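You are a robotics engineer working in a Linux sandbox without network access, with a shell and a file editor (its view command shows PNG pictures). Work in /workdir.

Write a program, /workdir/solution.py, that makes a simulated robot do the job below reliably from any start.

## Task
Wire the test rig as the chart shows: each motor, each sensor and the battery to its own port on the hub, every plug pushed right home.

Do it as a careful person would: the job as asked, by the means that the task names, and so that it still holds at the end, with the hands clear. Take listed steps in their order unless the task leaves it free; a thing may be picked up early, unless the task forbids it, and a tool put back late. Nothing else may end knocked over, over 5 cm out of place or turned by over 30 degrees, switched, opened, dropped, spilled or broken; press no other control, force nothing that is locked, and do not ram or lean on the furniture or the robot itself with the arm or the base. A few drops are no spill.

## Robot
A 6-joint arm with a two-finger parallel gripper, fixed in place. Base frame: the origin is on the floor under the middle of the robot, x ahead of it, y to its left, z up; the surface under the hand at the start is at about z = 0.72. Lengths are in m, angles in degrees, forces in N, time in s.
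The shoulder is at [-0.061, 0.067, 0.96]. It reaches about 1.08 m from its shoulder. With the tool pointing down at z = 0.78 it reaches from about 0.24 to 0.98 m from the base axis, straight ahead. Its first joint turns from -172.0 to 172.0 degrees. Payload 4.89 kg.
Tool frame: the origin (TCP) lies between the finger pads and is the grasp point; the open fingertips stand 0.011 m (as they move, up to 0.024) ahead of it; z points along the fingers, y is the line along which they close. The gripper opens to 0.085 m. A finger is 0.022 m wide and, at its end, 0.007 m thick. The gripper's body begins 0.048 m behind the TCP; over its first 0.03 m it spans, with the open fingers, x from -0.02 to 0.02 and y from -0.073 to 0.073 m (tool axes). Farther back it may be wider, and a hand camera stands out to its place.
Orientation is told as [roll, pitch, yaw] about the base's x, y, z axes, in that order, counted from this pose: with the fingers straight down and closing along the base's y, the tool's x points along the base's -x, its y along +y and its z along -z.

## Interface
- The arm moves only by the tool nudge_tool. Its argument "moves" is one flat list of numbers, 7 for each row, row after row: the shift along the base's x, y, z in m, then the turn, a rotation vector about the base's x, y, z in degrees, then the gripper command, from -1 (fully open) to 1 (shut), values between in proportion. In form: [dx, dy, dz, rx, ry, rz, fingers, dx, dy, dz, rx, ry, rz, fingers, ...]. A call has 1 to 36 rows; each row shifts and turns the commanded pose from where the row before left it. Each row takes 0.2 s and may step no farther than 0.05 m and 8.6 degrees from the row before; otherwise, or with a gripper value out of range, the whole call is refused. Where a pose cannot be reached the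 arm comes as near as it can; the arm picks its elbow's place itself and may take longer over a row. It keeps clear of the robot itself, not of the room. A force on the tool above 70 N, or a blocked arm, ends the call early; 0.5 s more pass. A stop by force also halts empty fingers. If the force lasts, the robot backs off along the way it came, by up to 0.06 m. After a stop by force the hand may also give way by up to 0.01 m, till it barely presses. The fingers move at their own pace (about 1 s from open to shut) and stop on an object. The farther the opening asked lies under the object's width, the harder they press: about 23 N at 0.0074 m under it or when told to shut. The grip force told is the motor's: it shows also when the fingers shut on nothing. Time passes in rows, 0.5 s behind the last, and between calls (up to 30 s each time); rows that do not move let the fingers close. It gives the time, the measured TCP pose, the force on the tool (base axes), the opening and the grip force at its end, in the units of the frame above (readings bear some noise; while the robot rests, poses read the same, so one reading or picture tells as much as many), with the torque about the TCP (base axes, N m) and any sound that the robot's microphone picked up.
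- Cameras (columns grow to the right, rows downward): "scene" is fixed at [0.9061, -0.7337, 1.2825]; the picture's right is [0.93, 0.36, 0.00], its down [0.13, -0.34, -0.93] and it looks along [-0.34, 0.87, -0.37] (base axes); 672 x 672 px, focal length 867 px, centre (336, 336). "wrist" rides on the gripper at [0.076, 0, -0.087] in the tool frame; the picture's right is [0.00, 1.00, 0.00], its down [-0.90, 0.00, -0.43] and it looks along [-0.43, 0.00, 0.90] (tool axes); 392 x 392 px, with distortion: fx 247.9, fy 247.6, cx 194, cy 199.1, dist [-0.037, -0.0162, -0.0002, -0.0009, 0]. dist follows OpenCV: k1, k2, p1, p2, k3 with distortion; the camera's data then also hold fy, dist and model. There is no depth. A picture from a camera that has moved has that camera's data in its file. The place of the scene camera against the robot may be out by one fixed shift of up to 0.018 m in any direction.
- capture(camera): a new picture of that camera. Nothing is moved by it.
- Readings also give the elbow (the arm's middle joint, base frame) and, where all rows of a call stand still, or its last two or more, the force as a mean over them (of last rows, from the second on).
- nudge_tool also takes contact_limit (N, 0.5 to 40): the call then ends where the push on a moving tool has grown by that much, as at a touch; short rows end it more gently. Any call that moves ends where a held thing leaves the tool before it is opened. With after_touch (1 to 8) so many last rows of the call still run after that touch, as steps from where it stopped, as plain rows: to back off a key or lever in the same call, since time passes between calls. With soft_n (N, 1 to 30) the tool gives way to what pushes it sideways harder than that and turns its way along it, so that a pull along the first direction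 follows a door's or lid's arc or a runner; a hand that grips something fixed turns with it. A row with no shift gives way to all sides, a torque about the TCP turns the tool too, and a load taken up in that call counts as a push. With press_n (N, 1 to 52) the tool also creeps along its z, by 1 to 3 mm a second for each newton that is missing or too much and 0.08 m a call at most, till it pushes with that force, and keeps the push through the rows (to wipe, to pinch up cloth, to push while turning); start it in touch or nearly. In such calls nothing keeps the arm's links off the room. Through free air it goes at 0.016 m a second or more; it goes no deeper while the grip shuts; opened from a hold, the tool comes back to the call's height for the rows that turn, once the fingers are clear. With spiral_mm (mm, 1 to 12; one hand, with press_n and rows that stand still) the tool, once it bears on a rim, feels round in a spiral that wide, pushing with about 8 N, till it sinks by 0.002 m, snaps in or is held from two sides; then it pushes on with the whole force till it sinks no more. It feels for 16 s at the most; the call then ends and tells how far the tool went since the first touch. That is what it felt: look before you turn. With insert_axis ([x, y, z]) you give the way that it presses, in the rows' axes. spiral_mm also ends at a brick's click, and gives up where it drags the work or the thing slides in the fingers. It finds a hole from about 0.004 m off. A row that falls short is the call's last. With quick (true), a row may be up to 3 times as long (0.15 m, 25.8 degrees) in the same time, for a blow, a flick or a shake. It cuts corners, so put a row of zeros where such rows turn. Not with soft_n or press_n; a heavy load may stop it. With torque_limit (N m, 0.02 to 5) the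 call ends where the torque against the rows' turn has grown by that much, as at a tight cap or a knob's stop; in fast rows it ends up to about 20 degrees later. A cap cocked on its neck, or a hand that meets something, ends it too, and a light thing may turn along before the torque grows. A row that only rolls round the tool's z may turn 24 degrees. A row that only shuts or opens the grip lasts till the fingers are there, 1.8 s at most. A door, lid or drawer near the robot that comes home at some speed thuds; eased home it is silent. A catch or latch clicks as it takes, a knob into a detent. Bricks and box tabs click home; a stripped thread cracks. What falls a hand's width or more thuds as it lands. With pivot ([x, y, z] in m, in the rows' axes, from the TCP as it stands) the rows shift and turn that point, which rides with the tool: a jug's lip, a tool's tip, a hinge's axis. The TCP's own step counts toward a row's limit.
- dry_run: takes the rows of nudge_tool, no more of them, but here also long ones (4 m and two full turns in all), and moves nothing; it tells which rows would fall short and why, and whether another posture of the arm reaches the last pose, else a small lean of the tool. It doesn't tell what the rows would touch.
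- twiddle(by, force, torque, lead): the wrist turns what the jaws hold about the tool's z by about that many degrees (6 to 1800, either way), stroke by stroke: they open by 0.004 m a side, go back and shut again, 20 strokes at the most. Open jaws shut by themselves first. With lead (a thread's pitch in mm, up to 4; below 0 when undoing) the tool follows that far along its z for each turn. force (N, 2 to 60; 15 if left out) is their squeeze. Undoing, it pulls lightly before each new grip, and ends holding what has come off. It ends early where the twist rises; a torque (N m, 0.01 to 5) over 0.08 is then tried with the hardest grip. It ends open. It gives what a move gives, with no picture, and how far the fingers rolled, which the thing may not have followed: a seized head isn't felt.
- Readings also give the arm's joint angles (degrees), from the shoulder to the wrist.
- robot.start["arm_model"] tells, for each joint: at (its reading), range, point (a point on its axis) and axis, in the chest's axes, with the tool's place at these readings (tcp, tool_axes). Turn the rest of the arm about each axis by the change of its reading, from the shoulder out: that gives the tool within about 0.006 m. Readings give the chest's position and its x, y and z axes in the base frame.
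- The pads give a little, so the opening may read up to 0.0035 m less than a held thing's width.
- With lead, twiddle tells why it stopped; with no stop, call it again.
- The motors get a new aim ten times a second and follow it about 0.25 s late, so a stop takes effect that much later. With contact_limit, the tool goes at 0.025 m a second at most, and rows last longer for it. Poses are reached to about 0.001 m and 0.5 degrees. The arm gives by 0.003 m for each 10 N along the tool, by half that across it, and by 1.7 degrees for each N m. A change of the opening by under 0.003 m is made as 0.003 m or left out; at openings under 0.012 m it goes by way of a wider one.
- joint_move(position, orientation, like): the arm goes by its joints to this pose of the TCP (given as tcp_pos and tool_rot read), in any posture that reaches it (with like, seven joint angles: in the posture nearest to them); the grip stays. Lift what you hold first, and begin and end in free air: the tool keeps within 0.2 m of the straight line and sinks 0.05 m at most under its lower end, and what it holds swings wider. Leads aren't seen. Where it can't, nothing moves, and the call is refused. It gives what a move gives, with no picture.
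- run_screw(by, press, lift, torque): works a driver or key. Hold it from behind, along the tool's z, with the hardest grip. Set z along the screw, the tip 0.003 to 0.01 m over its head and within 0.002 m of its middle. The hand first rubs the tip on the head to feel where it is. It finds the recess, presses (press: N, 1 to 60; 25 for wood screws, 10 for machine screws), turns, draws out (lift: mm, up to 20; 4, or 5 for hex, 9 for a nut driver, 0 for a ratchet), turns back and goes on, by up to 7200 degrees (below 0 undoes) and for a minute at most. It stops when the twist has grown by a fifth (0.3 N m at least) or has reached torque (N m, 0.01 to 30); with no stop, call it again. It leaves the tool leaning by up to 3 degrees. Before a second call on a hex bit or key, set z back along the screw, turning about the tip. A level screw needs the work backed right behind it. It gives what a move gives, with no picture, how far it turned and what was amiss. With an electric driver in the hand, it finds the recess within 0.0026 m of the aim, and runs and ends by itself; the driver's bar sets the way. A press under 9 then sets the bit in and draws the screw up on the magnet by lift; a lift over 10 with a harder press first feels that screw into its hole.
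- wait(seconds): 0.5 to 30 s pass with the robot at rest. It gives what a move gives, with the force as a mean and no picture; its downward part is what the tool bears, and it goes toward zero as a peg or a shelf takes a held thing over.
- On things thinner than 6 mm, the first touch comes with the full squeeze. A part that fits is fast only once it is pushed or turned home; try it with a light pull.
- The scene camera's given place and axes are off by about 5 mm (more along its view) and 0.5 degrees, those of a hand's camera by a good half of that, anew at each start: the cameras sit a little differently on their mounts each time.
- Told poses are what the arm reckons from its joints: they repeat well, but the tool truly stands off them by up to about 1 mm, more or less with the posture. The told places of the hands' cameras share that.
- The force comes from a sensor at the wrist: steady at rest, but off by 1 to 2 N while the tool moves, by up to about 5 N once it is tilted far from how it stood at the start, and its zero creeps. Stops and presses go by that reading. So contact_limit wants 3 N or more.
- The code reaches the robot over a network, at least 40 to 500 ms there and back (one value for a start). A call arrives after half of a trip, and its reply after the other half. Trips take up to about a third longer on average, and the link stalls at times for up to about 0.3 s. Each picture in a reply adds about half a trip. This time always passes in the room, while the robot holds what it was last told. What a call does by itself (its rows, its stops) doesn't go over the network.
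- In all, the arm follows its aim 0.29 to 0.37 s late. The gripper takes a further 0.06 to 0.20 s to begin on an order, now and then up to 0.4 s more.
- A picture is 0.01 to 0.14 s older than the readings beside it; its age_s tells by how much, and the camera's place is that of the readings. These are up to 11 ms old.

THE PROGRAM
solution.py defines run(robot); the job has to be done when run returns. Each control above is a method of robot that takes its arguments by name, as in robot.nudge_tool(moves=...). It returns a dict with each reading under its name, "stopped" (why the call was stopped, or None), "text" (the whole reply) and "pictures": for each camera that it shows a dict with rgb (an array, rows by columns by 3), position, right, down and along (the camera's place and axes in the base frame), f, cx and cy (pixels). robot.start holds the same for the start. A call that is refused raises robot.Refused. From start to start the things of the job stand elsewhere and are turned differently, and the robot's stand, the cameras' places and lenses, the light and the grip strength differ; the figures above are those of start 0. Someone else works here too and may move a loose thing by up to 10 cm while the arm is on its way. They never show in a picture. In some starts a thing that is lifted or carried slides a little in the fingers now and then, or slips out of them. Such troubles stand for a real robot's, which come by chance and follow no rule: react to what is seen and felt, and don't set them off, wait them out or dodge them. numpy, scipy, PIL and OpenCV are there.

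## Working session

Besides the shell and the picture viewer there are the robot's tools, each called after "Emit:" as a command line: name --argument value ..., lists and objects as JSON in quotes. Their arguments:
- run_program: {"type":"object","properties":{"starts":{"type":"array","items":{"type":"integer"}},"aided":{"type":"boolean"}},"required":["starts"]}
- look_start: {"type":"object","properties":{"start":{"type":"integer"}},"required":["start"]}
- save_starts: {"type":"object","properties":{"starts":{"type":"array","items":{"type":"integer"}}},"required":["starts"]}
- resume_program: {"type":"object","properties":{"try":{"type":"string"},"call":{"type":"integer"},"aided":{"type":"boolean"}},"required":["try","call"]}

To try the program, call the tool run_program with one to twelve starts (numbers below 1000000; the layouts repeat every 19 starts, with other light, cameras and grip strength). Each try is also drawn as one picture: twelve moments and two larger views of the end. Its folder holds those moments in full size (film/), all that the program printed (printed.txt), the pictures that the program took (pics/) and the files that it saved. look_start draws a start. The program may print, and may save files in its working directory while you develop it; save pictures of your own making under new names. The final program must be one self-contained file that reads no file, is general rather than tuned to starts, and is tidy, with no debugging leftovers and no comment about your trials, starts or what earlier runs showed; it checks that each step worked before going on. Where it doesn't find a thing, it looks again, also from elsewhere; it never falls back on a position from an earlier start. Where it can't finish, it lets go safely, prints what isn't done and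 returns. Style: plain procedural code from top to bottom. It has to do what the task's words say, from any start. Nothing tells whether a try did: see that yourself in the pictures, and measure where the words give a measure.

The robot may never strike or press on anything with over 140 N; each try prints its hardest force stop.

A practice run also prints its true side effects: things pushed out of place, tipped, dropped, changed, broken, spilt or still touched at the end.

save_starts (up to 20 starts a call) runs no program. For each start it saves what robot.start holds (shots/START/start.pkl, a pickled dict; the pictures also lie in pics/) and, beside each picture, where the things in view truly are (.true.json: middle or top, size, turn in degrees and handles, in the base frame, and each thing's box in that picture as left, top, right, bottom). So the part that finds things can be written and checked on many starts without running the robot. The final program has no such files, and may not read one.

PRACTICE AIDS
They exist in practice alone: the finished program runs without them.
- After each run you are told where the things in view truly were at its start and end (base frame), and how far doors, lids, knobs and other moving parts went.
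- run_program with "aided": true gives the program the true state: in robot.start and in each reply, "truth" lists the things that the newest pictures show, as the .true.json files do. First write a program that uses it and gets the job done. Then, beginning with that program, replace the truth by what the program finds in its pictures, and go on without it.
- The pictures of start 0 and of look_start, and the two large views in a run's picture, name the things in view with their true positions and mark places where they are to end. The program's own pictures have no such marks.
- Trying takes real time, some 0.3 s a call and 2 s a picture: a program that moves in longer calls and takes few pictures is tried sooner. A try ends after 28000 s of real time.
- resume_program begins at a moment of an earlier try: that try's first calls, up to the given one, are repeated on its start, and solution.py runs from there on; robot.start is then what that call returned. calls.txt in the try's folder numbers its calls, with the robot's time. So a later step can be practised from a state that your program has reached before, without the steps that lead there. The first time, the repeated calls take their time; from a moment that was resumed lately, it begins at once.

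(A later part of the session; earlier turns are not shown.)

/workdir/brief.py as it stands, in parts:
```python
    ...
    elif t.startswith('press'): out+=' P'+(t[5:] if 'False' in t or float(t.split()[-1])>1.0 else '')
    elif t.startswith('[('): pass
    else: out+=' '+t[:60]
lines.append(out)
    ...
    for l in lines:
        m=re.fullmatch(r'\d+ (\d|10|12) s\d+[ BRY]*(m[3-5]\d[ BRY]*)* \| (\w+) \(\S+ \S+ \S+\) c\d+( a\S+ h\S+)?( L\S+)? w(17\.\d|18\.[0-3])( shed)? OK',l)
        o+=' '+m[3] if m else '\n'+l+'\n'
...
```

```bash
cd /workdir; for s in 3 5 11; do tail -8 runs/011_start$s/printed.txt; tail -3 runs/011_start$s/calls.txt | cut -c1-200; tail -3 runs/011_start$s/notes.txt; done; python3 - <<'E'
s=open('brief.py').read()
s=s.replace("    elif t.startswith('[('): pass","    elif t.startswith('[('): pass\n    elif t.startswith('put'): out+=' put'+t[8:] if 'True' in t else ' '+t")
s=s.replace(r'''(\w+) \(\S+ \S+ \S+\) c\d+( a\S+ h\S+)?( L\S+)? w(17\.\d|18\.[0-3])( shed)? OK',l)''',r'''([\w>-]+) \(\S+ \S+ \S+\) c\d+( a\S+ h\S+)?( L\S+)? w(17\.\d|18\.[0-3])( shed)?( o-?1\.\d)? (OK|put \[.*\])',l)''')
s=s.replace(r"\d+ (\d|10|12) s\d+[ BRY]*",r"\d+ (\d|10|12|14) s\d+[ BRY]*")
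open('brief.py','w').write(s)
E
for s in 4 5 15 8 9 10 13 14 17; do echo "== $s"; python3 brief.py runs/011_start$s | cut -c1-200; done
```

```text
93 166.4 s capture
94 168.4 s nudge_tool
95 168.7 s capture
[66]   pose [ -73.7 -401.2    7.5   27.7    0.     0. ] c0 a-2 h-2 L0
[71]   opening 17.9
[76]   put True [ -81. -449.   14.]
375 597.8 s capture
376 600.1 s nudge_tool
377 600.2 s capture
[354]   opening 18.0
[358]   offset 0.2
[361]    push gap -0.0 heard: snap
93 147.7 s capture
94 149.5 s nudge_tool
95 149.6 s capture
[66]   pose [-144.  -371.2    7.5   -4.7    0.     0. ] c0 a-2 h-2 L0
[71]   opening 18.0
[76]   put True [-170. -449.  -29.]
== 4
Y>-449 Y>-401 Y>-353 Y>-305 TOUCH
251 8 s1 Y | S3 (-124 -87 43) c25 a-26 h-8 w18.1 shed back 0.0181 None put [-260. -47. 45.]
290 8 s1 Y m59 | S3 not there
315 8 s1 Y | S3 (-262 -44 8 92 1 6) c0 pinch 6 3.2 [37. -16.]
352 8 s1 Y | S3 not there
377 8 s1 Y | S3 (-226 -61 8 92 2 -2) cinf  pinch 13 3.2 [-47. -88.]
414 8 s1 Y m53 | S3 not there
439 8 s1 Y | S3 (-263 -146 10 91 7 2) c0 pinch 3 2.7 [29. -27.]
473 8 s1 Y | S3 (-234 -172 10 92 9 2) c0 w18.1 o-1.8 x8.7 x6.6 OK-1.5
 PWR
569 6 s3 R | BATTERY (-25 -38 36) cinf  pinch 3 2.7 [-56. -22.]
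 BATTERY
652 12 s4 B R Y | S1 (-238 -354 8 -63 1 -5) cinf  pinch 3 3.2 [22. 33.]
 S1
729 8 s5 Y m56 | COLOUR (-249 -316 9 -103 6 1) c0 w18.1 OK
 S2 RANGE B>371 B>323 B>275 B>227 ARM M1 M3 RIGHT M2 LEFT
1215 6 s14 B P P P P P P P P P P P P P P
1349 10 s14 B R Y
== 5
58 10 s0 B R Y | Y>-449 (-36 -402 11) c39 a-30 h-8 L-15 pinch 7 3.2 [-60. 3.]
 Y>-449 Y>-401 Y>-353
210 8 s0 Y m14 | Y>-305 (-157 -176 31) c3 a-8 h-8 w18.0 put [-110. -306. -2.]
248 8 s0 Y m17 | TOUCH (-77 -134 23) c0 w18.0 OK
290 8 s1 Y m20 | S3 (-93 -88 47) c2 w18.0 OK
340 12 s2 B m57 R Y m24 | BATTERY (-79 -7 -23) c0 w18.0 OK
== 15
Y>-449 Y>-401 Y>-353 Y>-305 TOUCH S3
308 12 s2 B m24 R Y | PWR (-52 -2 -11) c2 w17.9 OK
 BATTERY
396 12 s4 B m24 R Y | S1 (-121 -305 -37) c2 w17.9 OK
438 8 s5 Y m57 | COLOUR (-260 -335 -100) c13 a10 h-2 L-10 w17.9 back 0.0179 None put [-110. -305. -45.]
 COLOUR
527 12 s6 B m24 Y | S2 (-90 -401 -45) c2 w17.9 OK
 RANGE
612 10 s8 B m24 Y | B>371 (-96 309 11) c0 w17.9 put [-120. 371. 30.]
645 6 s8 B m21 | B>323 (-86 260 11) c0 w17.9 put [-90. 323. 28.]
 B>275
717 6 s8 B m14 | B>227 (-74 158 -1) c0 w17.9 put [-81. 227. 18.]
750 6 s8 B m13 | ARM (-64 102 8) c0 w17.9 OK
789 6 s9 B m13 | M1 (-56 54 -7) c0 w17.9 OK
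827 6 s10 B m13 | M3 (-80 226 18) c2 w17.9 OK
 RIGHT M2 LEFT
982 6 s14 B P P P P P P P P P P P P P P
1115 10 s14 B R Y
== 8
Y>-449 Y>-401 Y>-353 Y>-305 TOUCH
252 8 s1 Y m57 | S3 (-115 -89 45) c16 a24 h-2 w18.0 back 0.018 None put [-110. -90. 45.]
 S3 BATTERY PWR S1 COLOUR S2 RANGE B>275 B>227
689 8 s8 B m41 | ARM (-200 176 60) c19 a18 h-2 w18.0 back 0.018 None put [-149. 126. 33.]
 ARM
772 8 s9 B | M1 (-118 -6 44) c36 a-30 h-8 pinch 17 2.9 [-18. 36.]
806 8 s9 B m59 | M1 (-130 10 39) c29 a22 h-2 w18.0 back 0.018 None put [-111. 49. -17.]
847 8 s9 B m58 | M1 (-98 25 12 -2 17 -2) c84 a-20 h-8 pinch 18 2.4 [1. 40.]
909 12 s9 B m54 R Y
909 12 s9 B m54 | M1 (-100 21 11 -4 14 1) c58 a-30 h-8 w18.5 shed o7.0 x3.9 x17.3 x5.3 x11.8 x12.6 OK-1.4
 M3 RIGHT
1053 8 s12 B | M2 (-92 311 -26) c2 w18.0 o-6.0 back 0.018 None put [-100. 301. -29.]
1097 8 s12 B proud {'PWR': 2.1} P PWR True 2.9
 LEFT
1170 8 s13 B | M2 (-68 280 -6) c14 a-8 h-8 w18.0 o-6.5 OK6.9
1213 8 s14 B P P P P P P P P P P P P P P
1353 10 s14 B R Y
== 9
Y>-449 Y>-401
133 8 s0 Y | Y>-353 (-119 -151 8 23 3 -5) c4 w17.9 shed put [-120. -354. -36.]
 Y>-305 S3 TOUCH BATTERY PWR S1 COLOUR S2 RANGE B>371
623 8 s8 B m52 | B>323 (-178 268 -32) c33 a-30 h-8 pinch 20 3.0 [-39. 92.]
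 B>275 B>227
735 8 s8 B m53 | ARM (-107 116 -14) cinf  pinch 3 2.7 [-9. 39.]
 M1 ARM M3
893 8 s11 B m42 | B>302 (-193 165 9 -39 4 -1) c16 a14 h-2 w17.9 put [-160. 303. 8.]
 RIGHT M2 LEFT
1048 6 s14 B P P P P P P P P P P P P P P
1186 10 s14 B R Y
== 10
Y>-449 Y>-401 Y>-353
172 8 s0 Y m14 | Y>-305 (-137 -215 -2) c0 w18.0 put [-110. -305. -5.]
212 8 s0 Y m17 | S3 (-35 -123 2) c0 w18.0 OK
255 8 s1 Y m17 | TOUCH (-33 -173 2) c0 w18.0 OK
306 12 s2 B m59 R Y m18 | PWR (-85 2 4) c0 w18.0 OK
 BATTERY
390 12 s4 B R Y m18 | S1 (-110 -305 -6) c2 w18.0 OK
 COLOUR S2 RANGE B>275 B>419 B>371 B>323
722 8 s8 B m13 | M1 (-129 176 2) c0 w18.0 OK
764 8 s9 B m13 | ARM (-124 218 -6) c0 w18.0 OK
803 8 s10 B m29 | M3 (-192 271 36) c2 w18.0 OK
846 8 s11 B m53 | RIGHT (-173 172 12 76 4 17) c11 a4 h-2 w18.3 back 0.0183 None put [-250. 171. 45.]
887 8 s11 B[3.1] m59 | RIGHT (-233 133 13 134 -19 90) c2 w14.7
923 8 s11 B | RIGHT (-214 122 11 102 -0 -15) c2 w19.5 back 0.0195 None put [-239. 113. 45.]
963 8 s11 B | RIGHT (-211 110 10 98 -2 -14) c2 w19.5 back 0.0195 None put [-240. 100. 45.]
1001 8 s11 B | RIGHT (-207 110 11 92 -5 -14) c3 w19.2 back 0.0192 None put [-230. 101. 45.]
1038 8 s11 B | RIGHT (-210 104 11 95 -1 2) c12 a-8 h-8 w20.1 back 0.0201 None put [-230. 93. 45.]
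1075 8 s11 B | RIGHT (-209 102 10 94 -1 -17) c2 a-6 h-6 w18.3 x10.1 x10.5 x12.6 OK
 M2
1175 8 s13 B | LEFT (-97 379 70) c0 pinch 3 3.3 [25. -31.]
 LEFT
1241 6 s14 B m46 P P P P P P P P P P P P P P
1372 10 s14 B m48 R Y
== 13
58 10 s0 B R Y m25 | Y>-449 (-107 -378 -30) c17 a24 h-2 w17.9 put [-180. -449. -45.]
99 8 s0 Y m23 | Y>-401 (-82 -335 -30) c19 a24 h-2 w17.9 put [-130. -401. -45.]
137 8 s0 Y m23 | Y>-353 (-128 -224 -2) c18 a24 h-2 w17.9 put [-90. -353. -31.]
175 8 s0 Y m15 | Y>-305 (-124 -174 8) c20 a-24 h-8 w17.9 shed put [-81. -305. -14.]
215 8 s0 Y m15 | TOUCH (-115 -129 7) c20 a-24 h-8 w17.9 shed back 0.0179 None put [-111. -149. 1.]
255 8 s0 Y m16 | S3 (-121 -79 6) c21 a-24 h-8 w17.9 shed back 0.0179 None put [-120. -89. 1.]
294 8 s0 Y m16 | S3 (-121 -89 3) c19 a24 h-2 w17.9 back 0.0179 None put [-119. -89. 6.]
335 8 s0 Y m16 | TOUCH (-120 -148 1) c20 a24 h-2 w17.9 OK
378 8 s1 Y m17 | S3 (-113 -89 40) c16 a-8 h-8 w17.9 OK
425 12 s2 B R Y m17 | BATTERY (-109 -38 -1) c10 a-8 h-8 w17.9 OK
 PWR
507 12 s4 B R Y m17 | S1 (-80 -305 -12) c20 a24 h-2 w17.9 back 0.0179 None put [-79. -294. -11.]
547 8 s4 Y m16 | COLOUR (-94 -352 -15) c20 a24 h-2 w17.9 back 0.0179 None put [-91. -352. -12.]
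585 8 s4 Y m16 | S1 (-80 -294 -8) c21 a24 h-2 w17.9 back 0.0179 None put [-79. -294. -11.]
623 8 s4 Y m16 | COLOUR (-91 -352 -11) c19 a24 h-2 w17.9 OK
664 8 s5 Y m51 | S1 (-51 -288 -12) c152 a-30 h-8 pinch 3 3.0 [-60. -6.]
698 8 s5 Y m51 | S1 (-76 -268 7) c59 a24 h-2 pinch 10 3.0 [-56. -21.]
732 8 s5 Y m52 | S1 (-126 -274 10) c20 a-24 h-8 w17.9 shed back 0.0179 None put [-121. -284. 36.]
 S1
823 12 s6 B Y | S2 (-130 -401 -45) c15 a22 h-2 w17.9 back 0.0179 None put [-129. -401. -42.]
862 8 s6 Y | S2 (-129 -401 -42) c16 a24 h-2 w17.9 back 0.0179 None put [-129. -401. -41.]
900 8 s6 Y | S2 (-129 -401 -41) c17 a24 h-2 w17.9 back 0.0179 None put [-130. -401. -42.]
 S2 RANGE B>371 B>323
1089 6 s8 B m54 | B>275 (-144 204 18) cinf  pinch 6 3.0 [-32. 24.]
 B>275 B>227 M1 ARM M3 RIGHT M2 LEFT
1405 6 s14 B P P P P P P P P P P P P P P
1544 10 s14 B R Y
== 14
Y>-449 Y>-401 Y>-353
172 8 s0 Y m16 | Y>-305 (-137 -200 17) c10 w17.9 put [-120. -305. -7.]
209 8 s0 Y m16 | TOUCH (-153 -140 -13) c1 w17.9 OK
248 8 s1 Y m16 | S3 (-93 -105 34) c11 w17.9 OK
295 12 s2 B m26 R Y m17 | PWR (-98 -3 7) c4 w17.9 OK
 BATTERY
377 12 s4 B m27 R Y m18 | S1 (-120 -305 -6) c2 w17.9 OK
 COLOUR
466 12 s6 B m27 Y | S2 (-119 -400 -45) c2 w17.9 OK
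 RANGE
551 10 s8 B m26 Y | B>371 (-36 344 -1) c0 w17.9 put [-80. 371. 8.]
589 8 s8 B m16 | B>323 (-41 295 -5) c0 w17.9 put [-80. 323. 14.]
 B>275 B>227 ARM M1 M3 RIGHT M2 LEFT
930 6 s14 B P P P P P P P P P P P P P P
1064 10 s14 B R Y
== 17
Y>-449
95 8 s0 Y m15 | Y>-401 (-158 -295 -12) c0 w18.1 put [-201. -401. -45.]
132 8 s0 Y m20 | Y>-353 (-156 -240 19) c0 w18.1 put [-150. -353. -14.]
170 8 s0 Y m18 | Y>-305 (-169 -192 20) c0 w18.1 put [-160. -304. -15.]
207 8 s0 Y m19 | S3 (-89 -110 -8) c0 w18.1 OK
246 8 s1 Y m20 | TOUCH (-80 -171 -2) c0 w18.1 OK
296 12 s2 B R Y m20 | BATTERY (-77 -25 26) c0 w18.1 OK
 PWR
381 12 s4 B R Y m21 | S1 (-159 -305 -15) c2 w18.1 OK
424 8 s5 Y m3 | COLOUR (-134 -363 -61) c0 w18.1 OK
472 12 s6 B Y m3 | S2 (-176 -378 8 -114 6 3) c2 w18.1 OK
 RANGE B>371 B>323 B>275 B>227
720 8 s8 B m27 | M1 (-73 141 -26) c0 w18.1 OK
761 8 s9 B m34 | ARM (-30 176 -32) cinf  pinch 3 3.7 [-40. 1.]
 ARM
836 8 s10 B m56 | M3 (-129 233 69) cinf  pinch 3 3.0 [-79. -11.]
 RIGHT M3 M2 LEFT
1042 6 s14 B P P P P P P P P P P P P P P
1176 10 s14 B m56 R Y
```

```bash
cd /workdir; ls; ls runs | tail -30; wc -l src/*.py; free -m; nproc
```

```text
__pycache__
a1.py
a2.py
a3.py
a4.py
a5.py
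a6.py
a7.py
b1.py
b2.py
b3.py
b4.py
b5.py
b6.py
brief.py
c1.py
c2.py
c3.py
c4.py
c5.py
cache
cal0.pkl
calls.py
exp_base.py
fake.py
force.py
maps.py
mk.sh
off.py
pics
pics.py
runs
sheet.py
shots
solution.py
src
src_old1
src_old2
src_old3
start0
t1.py
t2.py
t3.py
t4.py
t5.py
t6.py
v
006_start9
007_start0
008_start0
008_start12
008_start15
008_start2
009_start0
009_start12
009_start15
009_start2
010_start0
010_start1
010_start15
010_start3
010_start4
010_start5
010_start6
010_start7
011_start10
011_start11
011_start13
011_start14
011_start15
011_start16
011_start17
011_start3
011_start4
011_start5
011_start8
011_start9
   59 src/dbg_tail.py
   77 src/p0_head.py
   91 src/p1_motion.py
   99 src/p2_camera.py
  115 src/p3_rig.py
   76 src/p3z_chart.py
  273 src/p4_map.py
  127 src/p5_leads.py
  221 src/p6_pick.py
  196 src/p7_insert.py
  147 src/p8_plan.py
   14 src/x_collect.py
  102 src/x_exp2.py
 1597 total
               total        used        free      shared  buff/cache   available
Mem:            3984         346        3412          13         456        3638
Swap:              0           0           0
2
```

```bash
cd /workdir; cat src/p0_head.py src/p1_motion.py src/p2_camera.py src/p3_rig.py
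```

```text
"""Wire the test rig as its chart shows.

The hand camera is calibrated on the rig's ports and the chart is read. Then,
lead by lead, the loose plugs are found and their cables traced, and each plug
is picked up from above and pushed level into its port until it snaps home.

All planning is done in the rig's frame: the origin lies on the table under the
hub's PWR port, x points into the ports, y to the left and z up (m, degrees).
"""
import collections
import itertools

import cv2
import numpy as np
from scipy import ndimage
from scipy.optimize import least_squares, linear_sum_assignment
from scipy.spatial.transform import Rotation

COLOURS = BLUE, RED, YELLOW = 0, 1, 2

# The rig's ports from left to right: place along the rig, colour.
PORTS = {
    "LEFT": (0.332, BLUE), "RIGHT": (0.257, BLUE), "ARM": (0.182, BLUE),
    "M1": (0.102, BLUE), "M2": (0.068, BLUE), "M3": (0.034, BLUE), "PWR": (0.0, RED),
    "S1": (-0.034, YELLOW), "S2": (-0.068, YELLOW), "S3": (-0.102, YELLOW),
    "BATTERY": (-0.185, RED), "TOUCH": (-0.260, YELLOW), "COLOUR": (-0.322, YELLOW), "RANGE": (-0.384, YELLOW),
}
# The devices in the order in which they are wired: on each side from the hub outward.
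DEVICES = ("TOUCH", "BATTERY", "COLOUR", "RANGE", "ARM", "RIGHT", "LEFT")
TABLE_Z = 0.72
PORT_Z = 0.032
BEZEL = (0.026, 0.020)
HOLES = ((0.014, 0.010), (0.0066, 0.0066), (0.017, 0.007))

BODY = np.array([0.028, 0.018, 0.015])      # a plug's body: length, width, height
NOSE = (0.012, 0.009, 0.009)                # by colour
RELIEF = 0.009
CABLE = 0.412                               # between the two strain reliefs
CORNERS = np.array(list(itertools.product((-1, 1), repeat=3)))

FULL_OPEN = 0.085
TIP = 0.0238                                # how far the nearly shut fingertips stand below the TCP
WRIST_BACK = 0.242                          # from the TCP to the wrist
SHOULDER = np.array([0.06, 0.0, 0.96])      # on the first joint's axis, in the base frame
REACH = 0.79                                # of upper arm and forearm, with some to spare

MOST_ROUNDS = 75
MOST_TRIES = 12                             # for one port, and for clearing the way for one lead


def turn(yaw=0.0, pitch=0.0, roll=0.0):
    return Rotation.from_euler("xyz", [roll, pitch, yaw], degrees=True).as_matrix()


def heading(yaw):
    return np.array([np.cos(np.radians(yaw)), np.sin(np.radians(yaw)), 0.0])


def wrap(angle):
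    return (angle + 180.0) % 360.0 - 180.0


def port_place(name):
    return np.array([0.0, PORTS[name][0], PORT_Z])


def ports_of(colour):
    return [name for name in PORTS if PORTS[name][1] == colour]


def seated_pose(name):
    return np.array([-BODY[0] / 2, PORTS[name][0], PORT_Z, 0.0, 0.0, 0.0])


def on_plug(pose, points):
    """Points given in a plug's frame (x toward the nose), in the rig's; pose: x, y, z, yaw, pitch, roll."""
    return pose[:3] + np.asarray(points) @ turn(*pose[3:]).T


# ---------------------------------------------------------------- moving the arm

def rig_frame(job):
    """The rig's origin and axes in the base frame."""
    return job["rig"][:3], turn(job["rig"][3])


def tool_pose(job):
    """The measured place, yaw, pitch and roll of the tool in the rig's frame; the yaw counts on through half turns."""
    origin, axes = rig_frame(job)
    roll, pitch, yaw = job["reply"]["tool_rot"]
    joints = job["reply"]["joint angles"]
    wound = joints[0] - joints[-1]
    return np.array([*((job["reply"]["tcp_pos"] - origin) @ axes), wound + wrap(yaw - wound) - job["rig"][3], pitch, roll])


def tool_force(job):
    return np.array(job["reply"]["contact_force"]) @ rig_frame(job)[1]


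def wrist_allows(job, place, yaw):
    origin, axes = rig_frame(job)
    x, y, _ = origin + axes @ place[:3]
    return abs(np.degrees(np.arctan2(y, x)) - 8 - job["rig"][3] - yaw) < 160


def spare_reach(job, place, yaw=0.0, pitch=0.0, roll=0.0):
    """How much farther out the arm could still put the tool in this pose."""
    origin, axes = rig_frame(job)
    wrist = origin + axes @ (np.asarray(place)[:3] + turn(yaw, pitch, roll) @ [0, 0, WRIST_BACK]) - SHOULDER
    return REACH - np.hypot(np.hypot(*wrist[:2]) - 0.1, wrist[2])


def within_reach(job, place, yaw=0.0, pitch=0.0):
    """The place itself or, if it is too far out, the nearest one that the arm reaches."""
    origin, axes = rig_frame(job)
    inward = ((SHOULDER - origin) @ axes - place) * [1, 1, 0]
    return place + inward / np.linalg.norm(inward) * max(-spare_reach(job, place, yaw, pitch), 0.0)


def send_rows(job, steps, width, options):
    """Sends steps (shift and turn in the base frame) and notes what is heard; False if the arm was stopped."""
    if width is not None:
        job["width"] = width
    grip = np.clip(1.0 - 2.0 * job["width"] / FULL_OPEN, -1.0, 1.0)
    for first in range(0, len(steps), 36):
        rows = [float(value) for step in steps[first:first + 36] for value in (*step, grip)]
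        job["reply"] = job["robot"].nudge_tool(moves=rows, **options)
        job["heard"] += " ".join(line for line in job["reply"]["text"].splitlines() if "heard" in line)
        if job["reply"]["stopped"]:
            return False
    return True


def move(job, place, yaw=0.0, pitch=0.0, roll=0.0, width=None, step=0.04, rest=0, **options):
    """Moves in a straight line to a pose in the rig's frame; False if the arm was stopped."""
    start, axes = tool_pose(job), rig_frame(job)[1]
    change = np.array([*place[:3], yaw, pitch, roll]) - start
    count = int(max(1, np.ceil(np.linalg.norm(change[:3]) / step), np.ceil(np.abs(change[3:]).sum() / 8.0)))
    turns = [axes @ turn(*(start + change * i / count)[3:]) for i in range(count + 1)]
    steps = [(*(axes @ change[:3] / count), *Rotation.from_matrix(after @ before.T).as_rotvec(degrees=True))
             for before, after in zip(turns, turns[1:])]
    return send_rows(job, steps + [np.zeros(6)] * rest, width, options)


def shift(job, by, width=None, step=0.02, rest=0, **options):
    """Shifts the commanded pose without turning it; False if the arm was stopped."""
    by = rig_frame(job)[1] @ np.asarray(by, float)
    count = int(max(1, np.ceil(np.linalg.norm(by) / step)))
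    return send_rows(job, [(*(by / count), 0, 0, 0)] * count + [np.zeros(6)] * rest, width, options)


def home_in(job, place, yaw=0.0, pitch=0.0):
    """Corrects the tool's pose in free air till it reads right."""
    for _ in range(3):
        error = np.abs(tool_pose(job) - [*place[:3], yaw, pitch, 0])
        if error[:3].max() < 0.0005 and error[3:].max() < 0.6:
            break
        if not move(job, place, yaw, pitch, step=0.005, rest=1, contact_limit=6):
            break


def rise(job, height):
    shift(job, (0, 0, max(height - tool_pose(job)[2], 0.0)), step=0.03)


def set_grip(job, width):
    shift(job, (0, 0, 0), width=width)
    return job["reply"]["gripper_width"]

# ---------------------------------------------------------------- pictures

def make_view(picture, on_hand, opening=FULL_OPEN):
    """A picture with how blue, red and yellow each pixel is (about 1 on a plug, 0 on wood)."""
    rgb = cv2.GaussianBlur(picture["rgb"].astype(np.float32), (0, 0), 0.6)
    red, green, blue = cv2.split(rgb)
    warmth = (green - blue) / (green + 15)
    flush = (red - green) / (red + 20)
    wood = (red > 45) & (warmth > 0.05) & (warmth < 0.55) & (flush > 0) & (flush < 0.33)
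    wood_warmth = float(np.median(warmth[wood])) if wood.any() else 0.25
    wood_flush = float(np.median(flush[wood])) if wood.any() else 0.15
    ground = cv2.morphologyEx(cv2.GaussianBlur(warmth, (0, 0), 2), cv2.MORPH_OPEN, np.ones((75, 75), np.uint8))
    ground = np.maximum(ground, wood_warmth)
    yellow = np.minimum(np.maximum(0.80 - ground, 0.25), np.interp(green, (215, 250), (80, 46)) / (green + 15))   # glare pales it
    tints = [((blue - red) / (blue + 20) + 0.05) / 0.6,
             (flush - wood_flush) / (0.66 - wood_flush),
             (warmth - ground) / yellow * np.clip((0.48 - flush) / 0.12, 0, 1)]
    return dict(picture, smooth=rgb, tint=np.clip(np.dstack(tints), 0, 1.2).astype(np.float32),
                contrast=(blue - red, red - green, green - blue / (1 - 0.8 * wood_warmth)), on_hand=on_hand, opening=opening)


def look(job, camera="wrist"):
    picture = job["robot"].capture(camera=camera)["pictures"][camera]
    return make_view(picture, camera == "wrist", job["reply"]["gripper_width"])


def look_from(job, place):
    """A view from a place over the table, or from as near to it as the arm reaches."""
    move(job, within_reach(job, place), width=FULL_OPEN, rest=1)
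    return look(job)


def without_seated(job, view):
    """The view with the pixels marked as hidden that seated plugs cover."""
    hidden = np.zeros(view["rgb"].shape[:2], np.uint8)
    for name in job["seated"]:
        pixels = project(job, view, on_plug(seated_pose(name), CORNERS * (BODY / 2 + 0.0015)))
        if np.abs(pixels).max() < 2000:
            cv2.fillConvexPoly(hidden, cv2.convexHull(np.round(pixels).astype(np.int32)), 1)
    return dict(view, hidden=hidden)


def camera_pose(job, view):
    """A view's place and axes (right, down, along) in the rig's frame."""
    place = np.array(view["position"], float)
    axes = np.column_stack([view["right"], view["down"], view["along"]])
    if view["on_hand"]:
        place = place + axes @ job["mount"][:3]
        axes = axes @ Rotation.from_rotvec(job["mount"][3:]).as_matrix()
    origin, rig_axes = rig_frame(job)
    return (place - origin) @ rig_axes, rig_axes.T @ axes


def project(job, view, points):
    """Pixels of points in the rig's frame; far outside the picture for those out of sight."""
    place, axes = camera_pose(job, view)
    local = (points - place) @ axes
    depth = np.maximum(local[..., 2], 1e-3)
    x, y = local[..., 0] / depth, local[..., 1] / depth
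    k1, k2, p1, p2 = view.get("dist", (0, 0, 0, 0))[:4]
    r2 = np.minimum(x * x + y * y, 1.6)
    gain = 1 + k1 * r2 + k2 * r2 * r2
    x, y = x * gain + 2 * p1 * x * y + p2 * (r2 + 2 * x * x), y * gain + p1 * (r2 + 2 * y * y) + 2 * p2 * x * y
    pixels = np.stack([view["cx"] - 0.5 + view["f"] * x, view["cy"] - 0.5 + view.get("fy", view["f"]) * y], -1)
    return np.where(local[..., 2:] > 0.02, np.clip(pixels, -9999, 9999), -9999.0)


def point_at_height(job, view, pixel, height):
    place, axes = camera_pose(job, view)
    matrix = np.array([[view["f"], 0, view["cx"] - 0.5], [0, view.get("fy", view["f"]), view["cy"] - 0.5], [0, 0, 1]])
    flat = cv2.undistortPoints(np.array([[pixel]], float), matrix, np.array(view.get("dist", [0.0] * 5), float))
    ray = axes @ np.append(flat.ravel(), 1.0)
    return place + ray * (height - place[2]) / min(ray[2], -1e-3)


def sample(image, pixels):
    """Bilinear samples of an image at an array of pixels; 0 outside."""
    flat = pixels.reshape(-1, 2).astype(np.float32)
    rows = -(-len(flat) // 1024)
    grid = np.zeros((rows * 1024, 2), np.float32)
    grid[:len(flat)] = flat
    values = cv2.remap(image, grid.reshape(rows, 1024, 2), None, cv2.INTER_LINEAR)
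    return values.reshape(rows * 1024, -1)[:len(flat)].reshape(pixels.shape[:-1] + image.shape[2:])


def in_sight(view, pixels):
    """Which pixels lie in the picture and are not hidden by the gripper or a seated plug."""
    rows, columns = view["rgb"].shape[:2]
    u, v = pixels[..., 0], pixels[..., 1]
    inside = (u > 1) & (u < columns - 2) & (v > 1) & (v < rows - 2)
    if "hidden" in view:
        inside &= view["hidden"][np.clip(v, 0, rows - 1).astype(int), np.clip(u, 0, columns - 1).astype(int)] == 0
    if not view["on_hand"]:
        return inside
    gap = view["f"] * view["opening"] / 2 / 0.145 - 8
    tips = view["cy"] + 12 + 16 * (view["opening"] / FULL_OPEN) ** 2
    return inside & ((v < tips) | ((np.abs(u - view["cx"]) < gap) & (v < rows - 60)))


# ---------------------------------------------------------------- finding the rig

def spot_rig(job, view):
    """Looks for the row of ports, tried on every red patch; gives a score and the rig's pose."""
    base = dict(job, rig=np.array([0.0, 0.0, TABLE_Z, 0.0]))
    places = np.array([port_place(name) for name in PORTS])
    colours = np.repeat([colour for _, colour in PORTS.values()], 4)
    rims = (places[:, None] + [[0, 0.0105, 0], [0, -0.0105, 0], [0, 0, 0.007], [0, 0, -0.007]]).reshape(-1, 3)
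    casing = (places[:, None] + [[0, 0.017, 0], [0, -0.017, 0], [0, 0, -0.017]]).reshape(-1, 3)
    bright = view["smooth"].max(2)
    dark = np.clip(1.6 - 2 * bright / np.median(bright), 0, 1).astype(np.float32)
    tint = cv2.GaussianBlur(np.minimum(view["tint"], 0.6) / 0.6, (0, 0), 1.0)
    count, _, stats, centres = cv2.connectedComponentsWithStats((view["tint"][..., RED] > 0.45).astype(np.uint8))
    patches = sorted((i for i in range(1, count) if 8 < stats[i, 4] < 2500), key=lambda i: -stats[i, 4])[:25]
    yaws = np.arange(-180.0, 180.0, 0.75)
    turns = Rotation.from_euler("z", yaws[:, None], degrees=True).as_matrix()
    eye = camera_pose(base, view)[0]
    best = (0.0, None)
    rises = (0.0,) if view["on_hand"] else (-0.024, -0.012, 0.0, 0.012, 0.024)
    for patch, name, rise in itertools.product(patches, ("PWR", "BATTERY"), rises):
        anchor = point_at_height(base, view, centres[patch], PORT_Z + rise)
        if np.linalg.norm(anchor[:2]) > 1.3:
            continue
        on_rims, on_casing = (project(base, view, anchor + np.einsum("aij,pj->api", turns, points - port_place(name)))
                              for points in (rims, casing))
        lit = sample(tint, on_rims)[:, np.arange(len(rims)), colours].reshape(len(yaws), -1, 4).mean(2)
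        framed = sample(dark, on_casing).reshape(len(yaws), -1, 3).mean(2)
        scores = (lit * framed).sum(1) * (turns[:, :, 0] @ (anchor - eye) > 0)
        i = int(scores.argmax())
        if scores[i] > best[0]:
            origin = anchor - turns[i] @ port_place(name)
            best = (float(scores[i]), np.array([origin[0], origin[1], TABLE_Z, yaws[i]]))
    return best


def match_port(job, view, name, reach):
    """The pixel of a port's middle, sought within reach of where it is expected, or None."""
    centre, colour, cell = port_place(name), PORTS[name][1], 0.00025
    ray = centre - camera_pose(job, view)[0]
    corners = project(job, view, centre + [[0, y, z] for y in (-0.015, 0.015) for z in (-0.012, 0.012)])
    if np.linalg.norm(ray) > 0.36 or ray[0] < 0.38 * np.linalg.norm(ray) or not in_sight(view, corners).all():
        return None
    half, slack = 56, int(reach / cell)
    z, y = np.mgrid[-half - slack:half + slack + 1, -half - slack:half + slack + 1] * cell
    patch = sample(view["contrast"][colour], project(job, view, centre + np.stack([0 * y, y, z], -1)))
    z, y = np.abs(np.mgrid[-half:half + 1, -half:half + 1] * cell)
    ring = (y < BEZEL[0] / 2) & (z < BEZEL[1] / 2) & ~((y < HOLES[colour][0] / 2) & (z < HOLES[colour][1] / 2))
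    match = cv2.matchTemplate(patch, cv2.GaussianBlur(ring.astype(np.float32), (0, 0), 4), cv2.TM_CCOEFF_NORMED)
    _, score, _, (column, row) = cv2.minMaxLoc(match)
    if score < 0.8 or not (0 < column < 2 * slack and 0 < row < 2 * slack):
        return None
    offset = [index - slack + (a - c) / (2 * min(a - 2 * b + c, -1e-9))
              for index, (a, b, c) in ((column, match[row, column - 1:column + 2]), (row, match[row - 1:row + 2, column]))]
    return project(job, view, centre + np.array([0, *offset]) * cell)


def adjust_rig(job, views, reach):
    """Fits the rig's pose and the hand camera's mount to the ports seen; gives their number and the misfit."""
    found = []
    for view in views:
        pixels = {name: match_port(job, view, name, reach) for name in PORTS}
        names = [name for name in PORTS if pixels[name] is not None]
        if names:
            found.append((view, np.array([port_place(name) for name in names]), np.array([pixels[name] for name in names])))
    if not found:
        return 0, np.inf

    def misfit(values):
        trial = dict(job, rig=values[:4], mount=values[4:])
        errors = [(project(trial, view, places) - pixels).ravel() for view, places, pixels in found]
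        expected = np.append(values[4:] / [0.004, 0.004, 0.007, 0.007, 0.007, 0.007], (values[2] - TABLE_Z) / 0.004)
        return np.concatenate(errors + [0.4 * expected])

    fit = least_squares(misfit, np.append(job["rig"], job["mount"]), loss="soft_l1", f_scale=0.5,
                        x_scale=[0.001] * 3 + [0.1] + [0.001] * 6)
    job["rig"], job["mount"] = fit.x[:4], fit.x[4:]
    return sum(len(places) for _, places, _ in found), float(np.median(np.abs(fit.fun)))


def find_rig(job):
    """Finds the rig roughly, from the first pictures or else by looking round with the hand."""
    views = [make_view(picture, camera == "wrist") for camera, picture in job["robot"].start["pictures"].items()]
    bearing = np.degrees(np.arctan2(*job["reply"]["tcp_pos"][1::-1]))
    for swing in (0, 35, 70, -35, -70, -105, 105):
        score, pose = max((spot_rig(job, view) for view in views), key=lambda found: found[0])
        if score > 3.0:
            job["rig"] = pose
            move(job, (-0.2, 0.0, 0.30), width=FULL_OPEN)
            move(job, (-0.14, 0.0, 0.20), pitch=-20, rest=1)
            view = look(job)
            score, pose = spot_rig(job, view)
            if score > 3.0:
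                job["rig"] = pose
                if adjust_rig(job, [view], 0.012)[0] >= 4:
                    return [view]
            move(job, (-0.2, 0.0, 0.32))
        job["rig"] = np.array([0.0, 0.0, TABLE_Z, 0.0])
        way = float(np.clip(bearing + swing, -150, 150))
        move(job, 0.42 * heading(way) + [0, 0, 0.36], yaw=way, pitch=-15, width=FULL_OPEN, rest=1)
        views = [look(job), look(job, "scene")]
    return []


def calibrate(job, views):
    """Looks at the ports from many sides, which fixes both the rig's pose and the camera's mount."""
    for y in (0.0, 0.24, -0.26):
        for aside, height, yaw, pitch in ((0.04, 0.125, -35, -15), (0.0, 0.13, 0, -28), (-0.04, 0.125, 35, -15)):
            move(job, within_reach(job, (-0.075, y + aside, height), yaw, pitch), yaw, pitch, rest=1)
            views.append(look(job))
        adjust_rig(job, views, 0.008)
    for y in (-0.35, -0.225, -0.068, 0.068, 0.22, 0.30):
        views.append(look_from(job, (-0.06, y, 0.09)))
    count, misfit = adjust_rig(job, views, 0.004)
    return count >= 25 and misfit < 0.6
```

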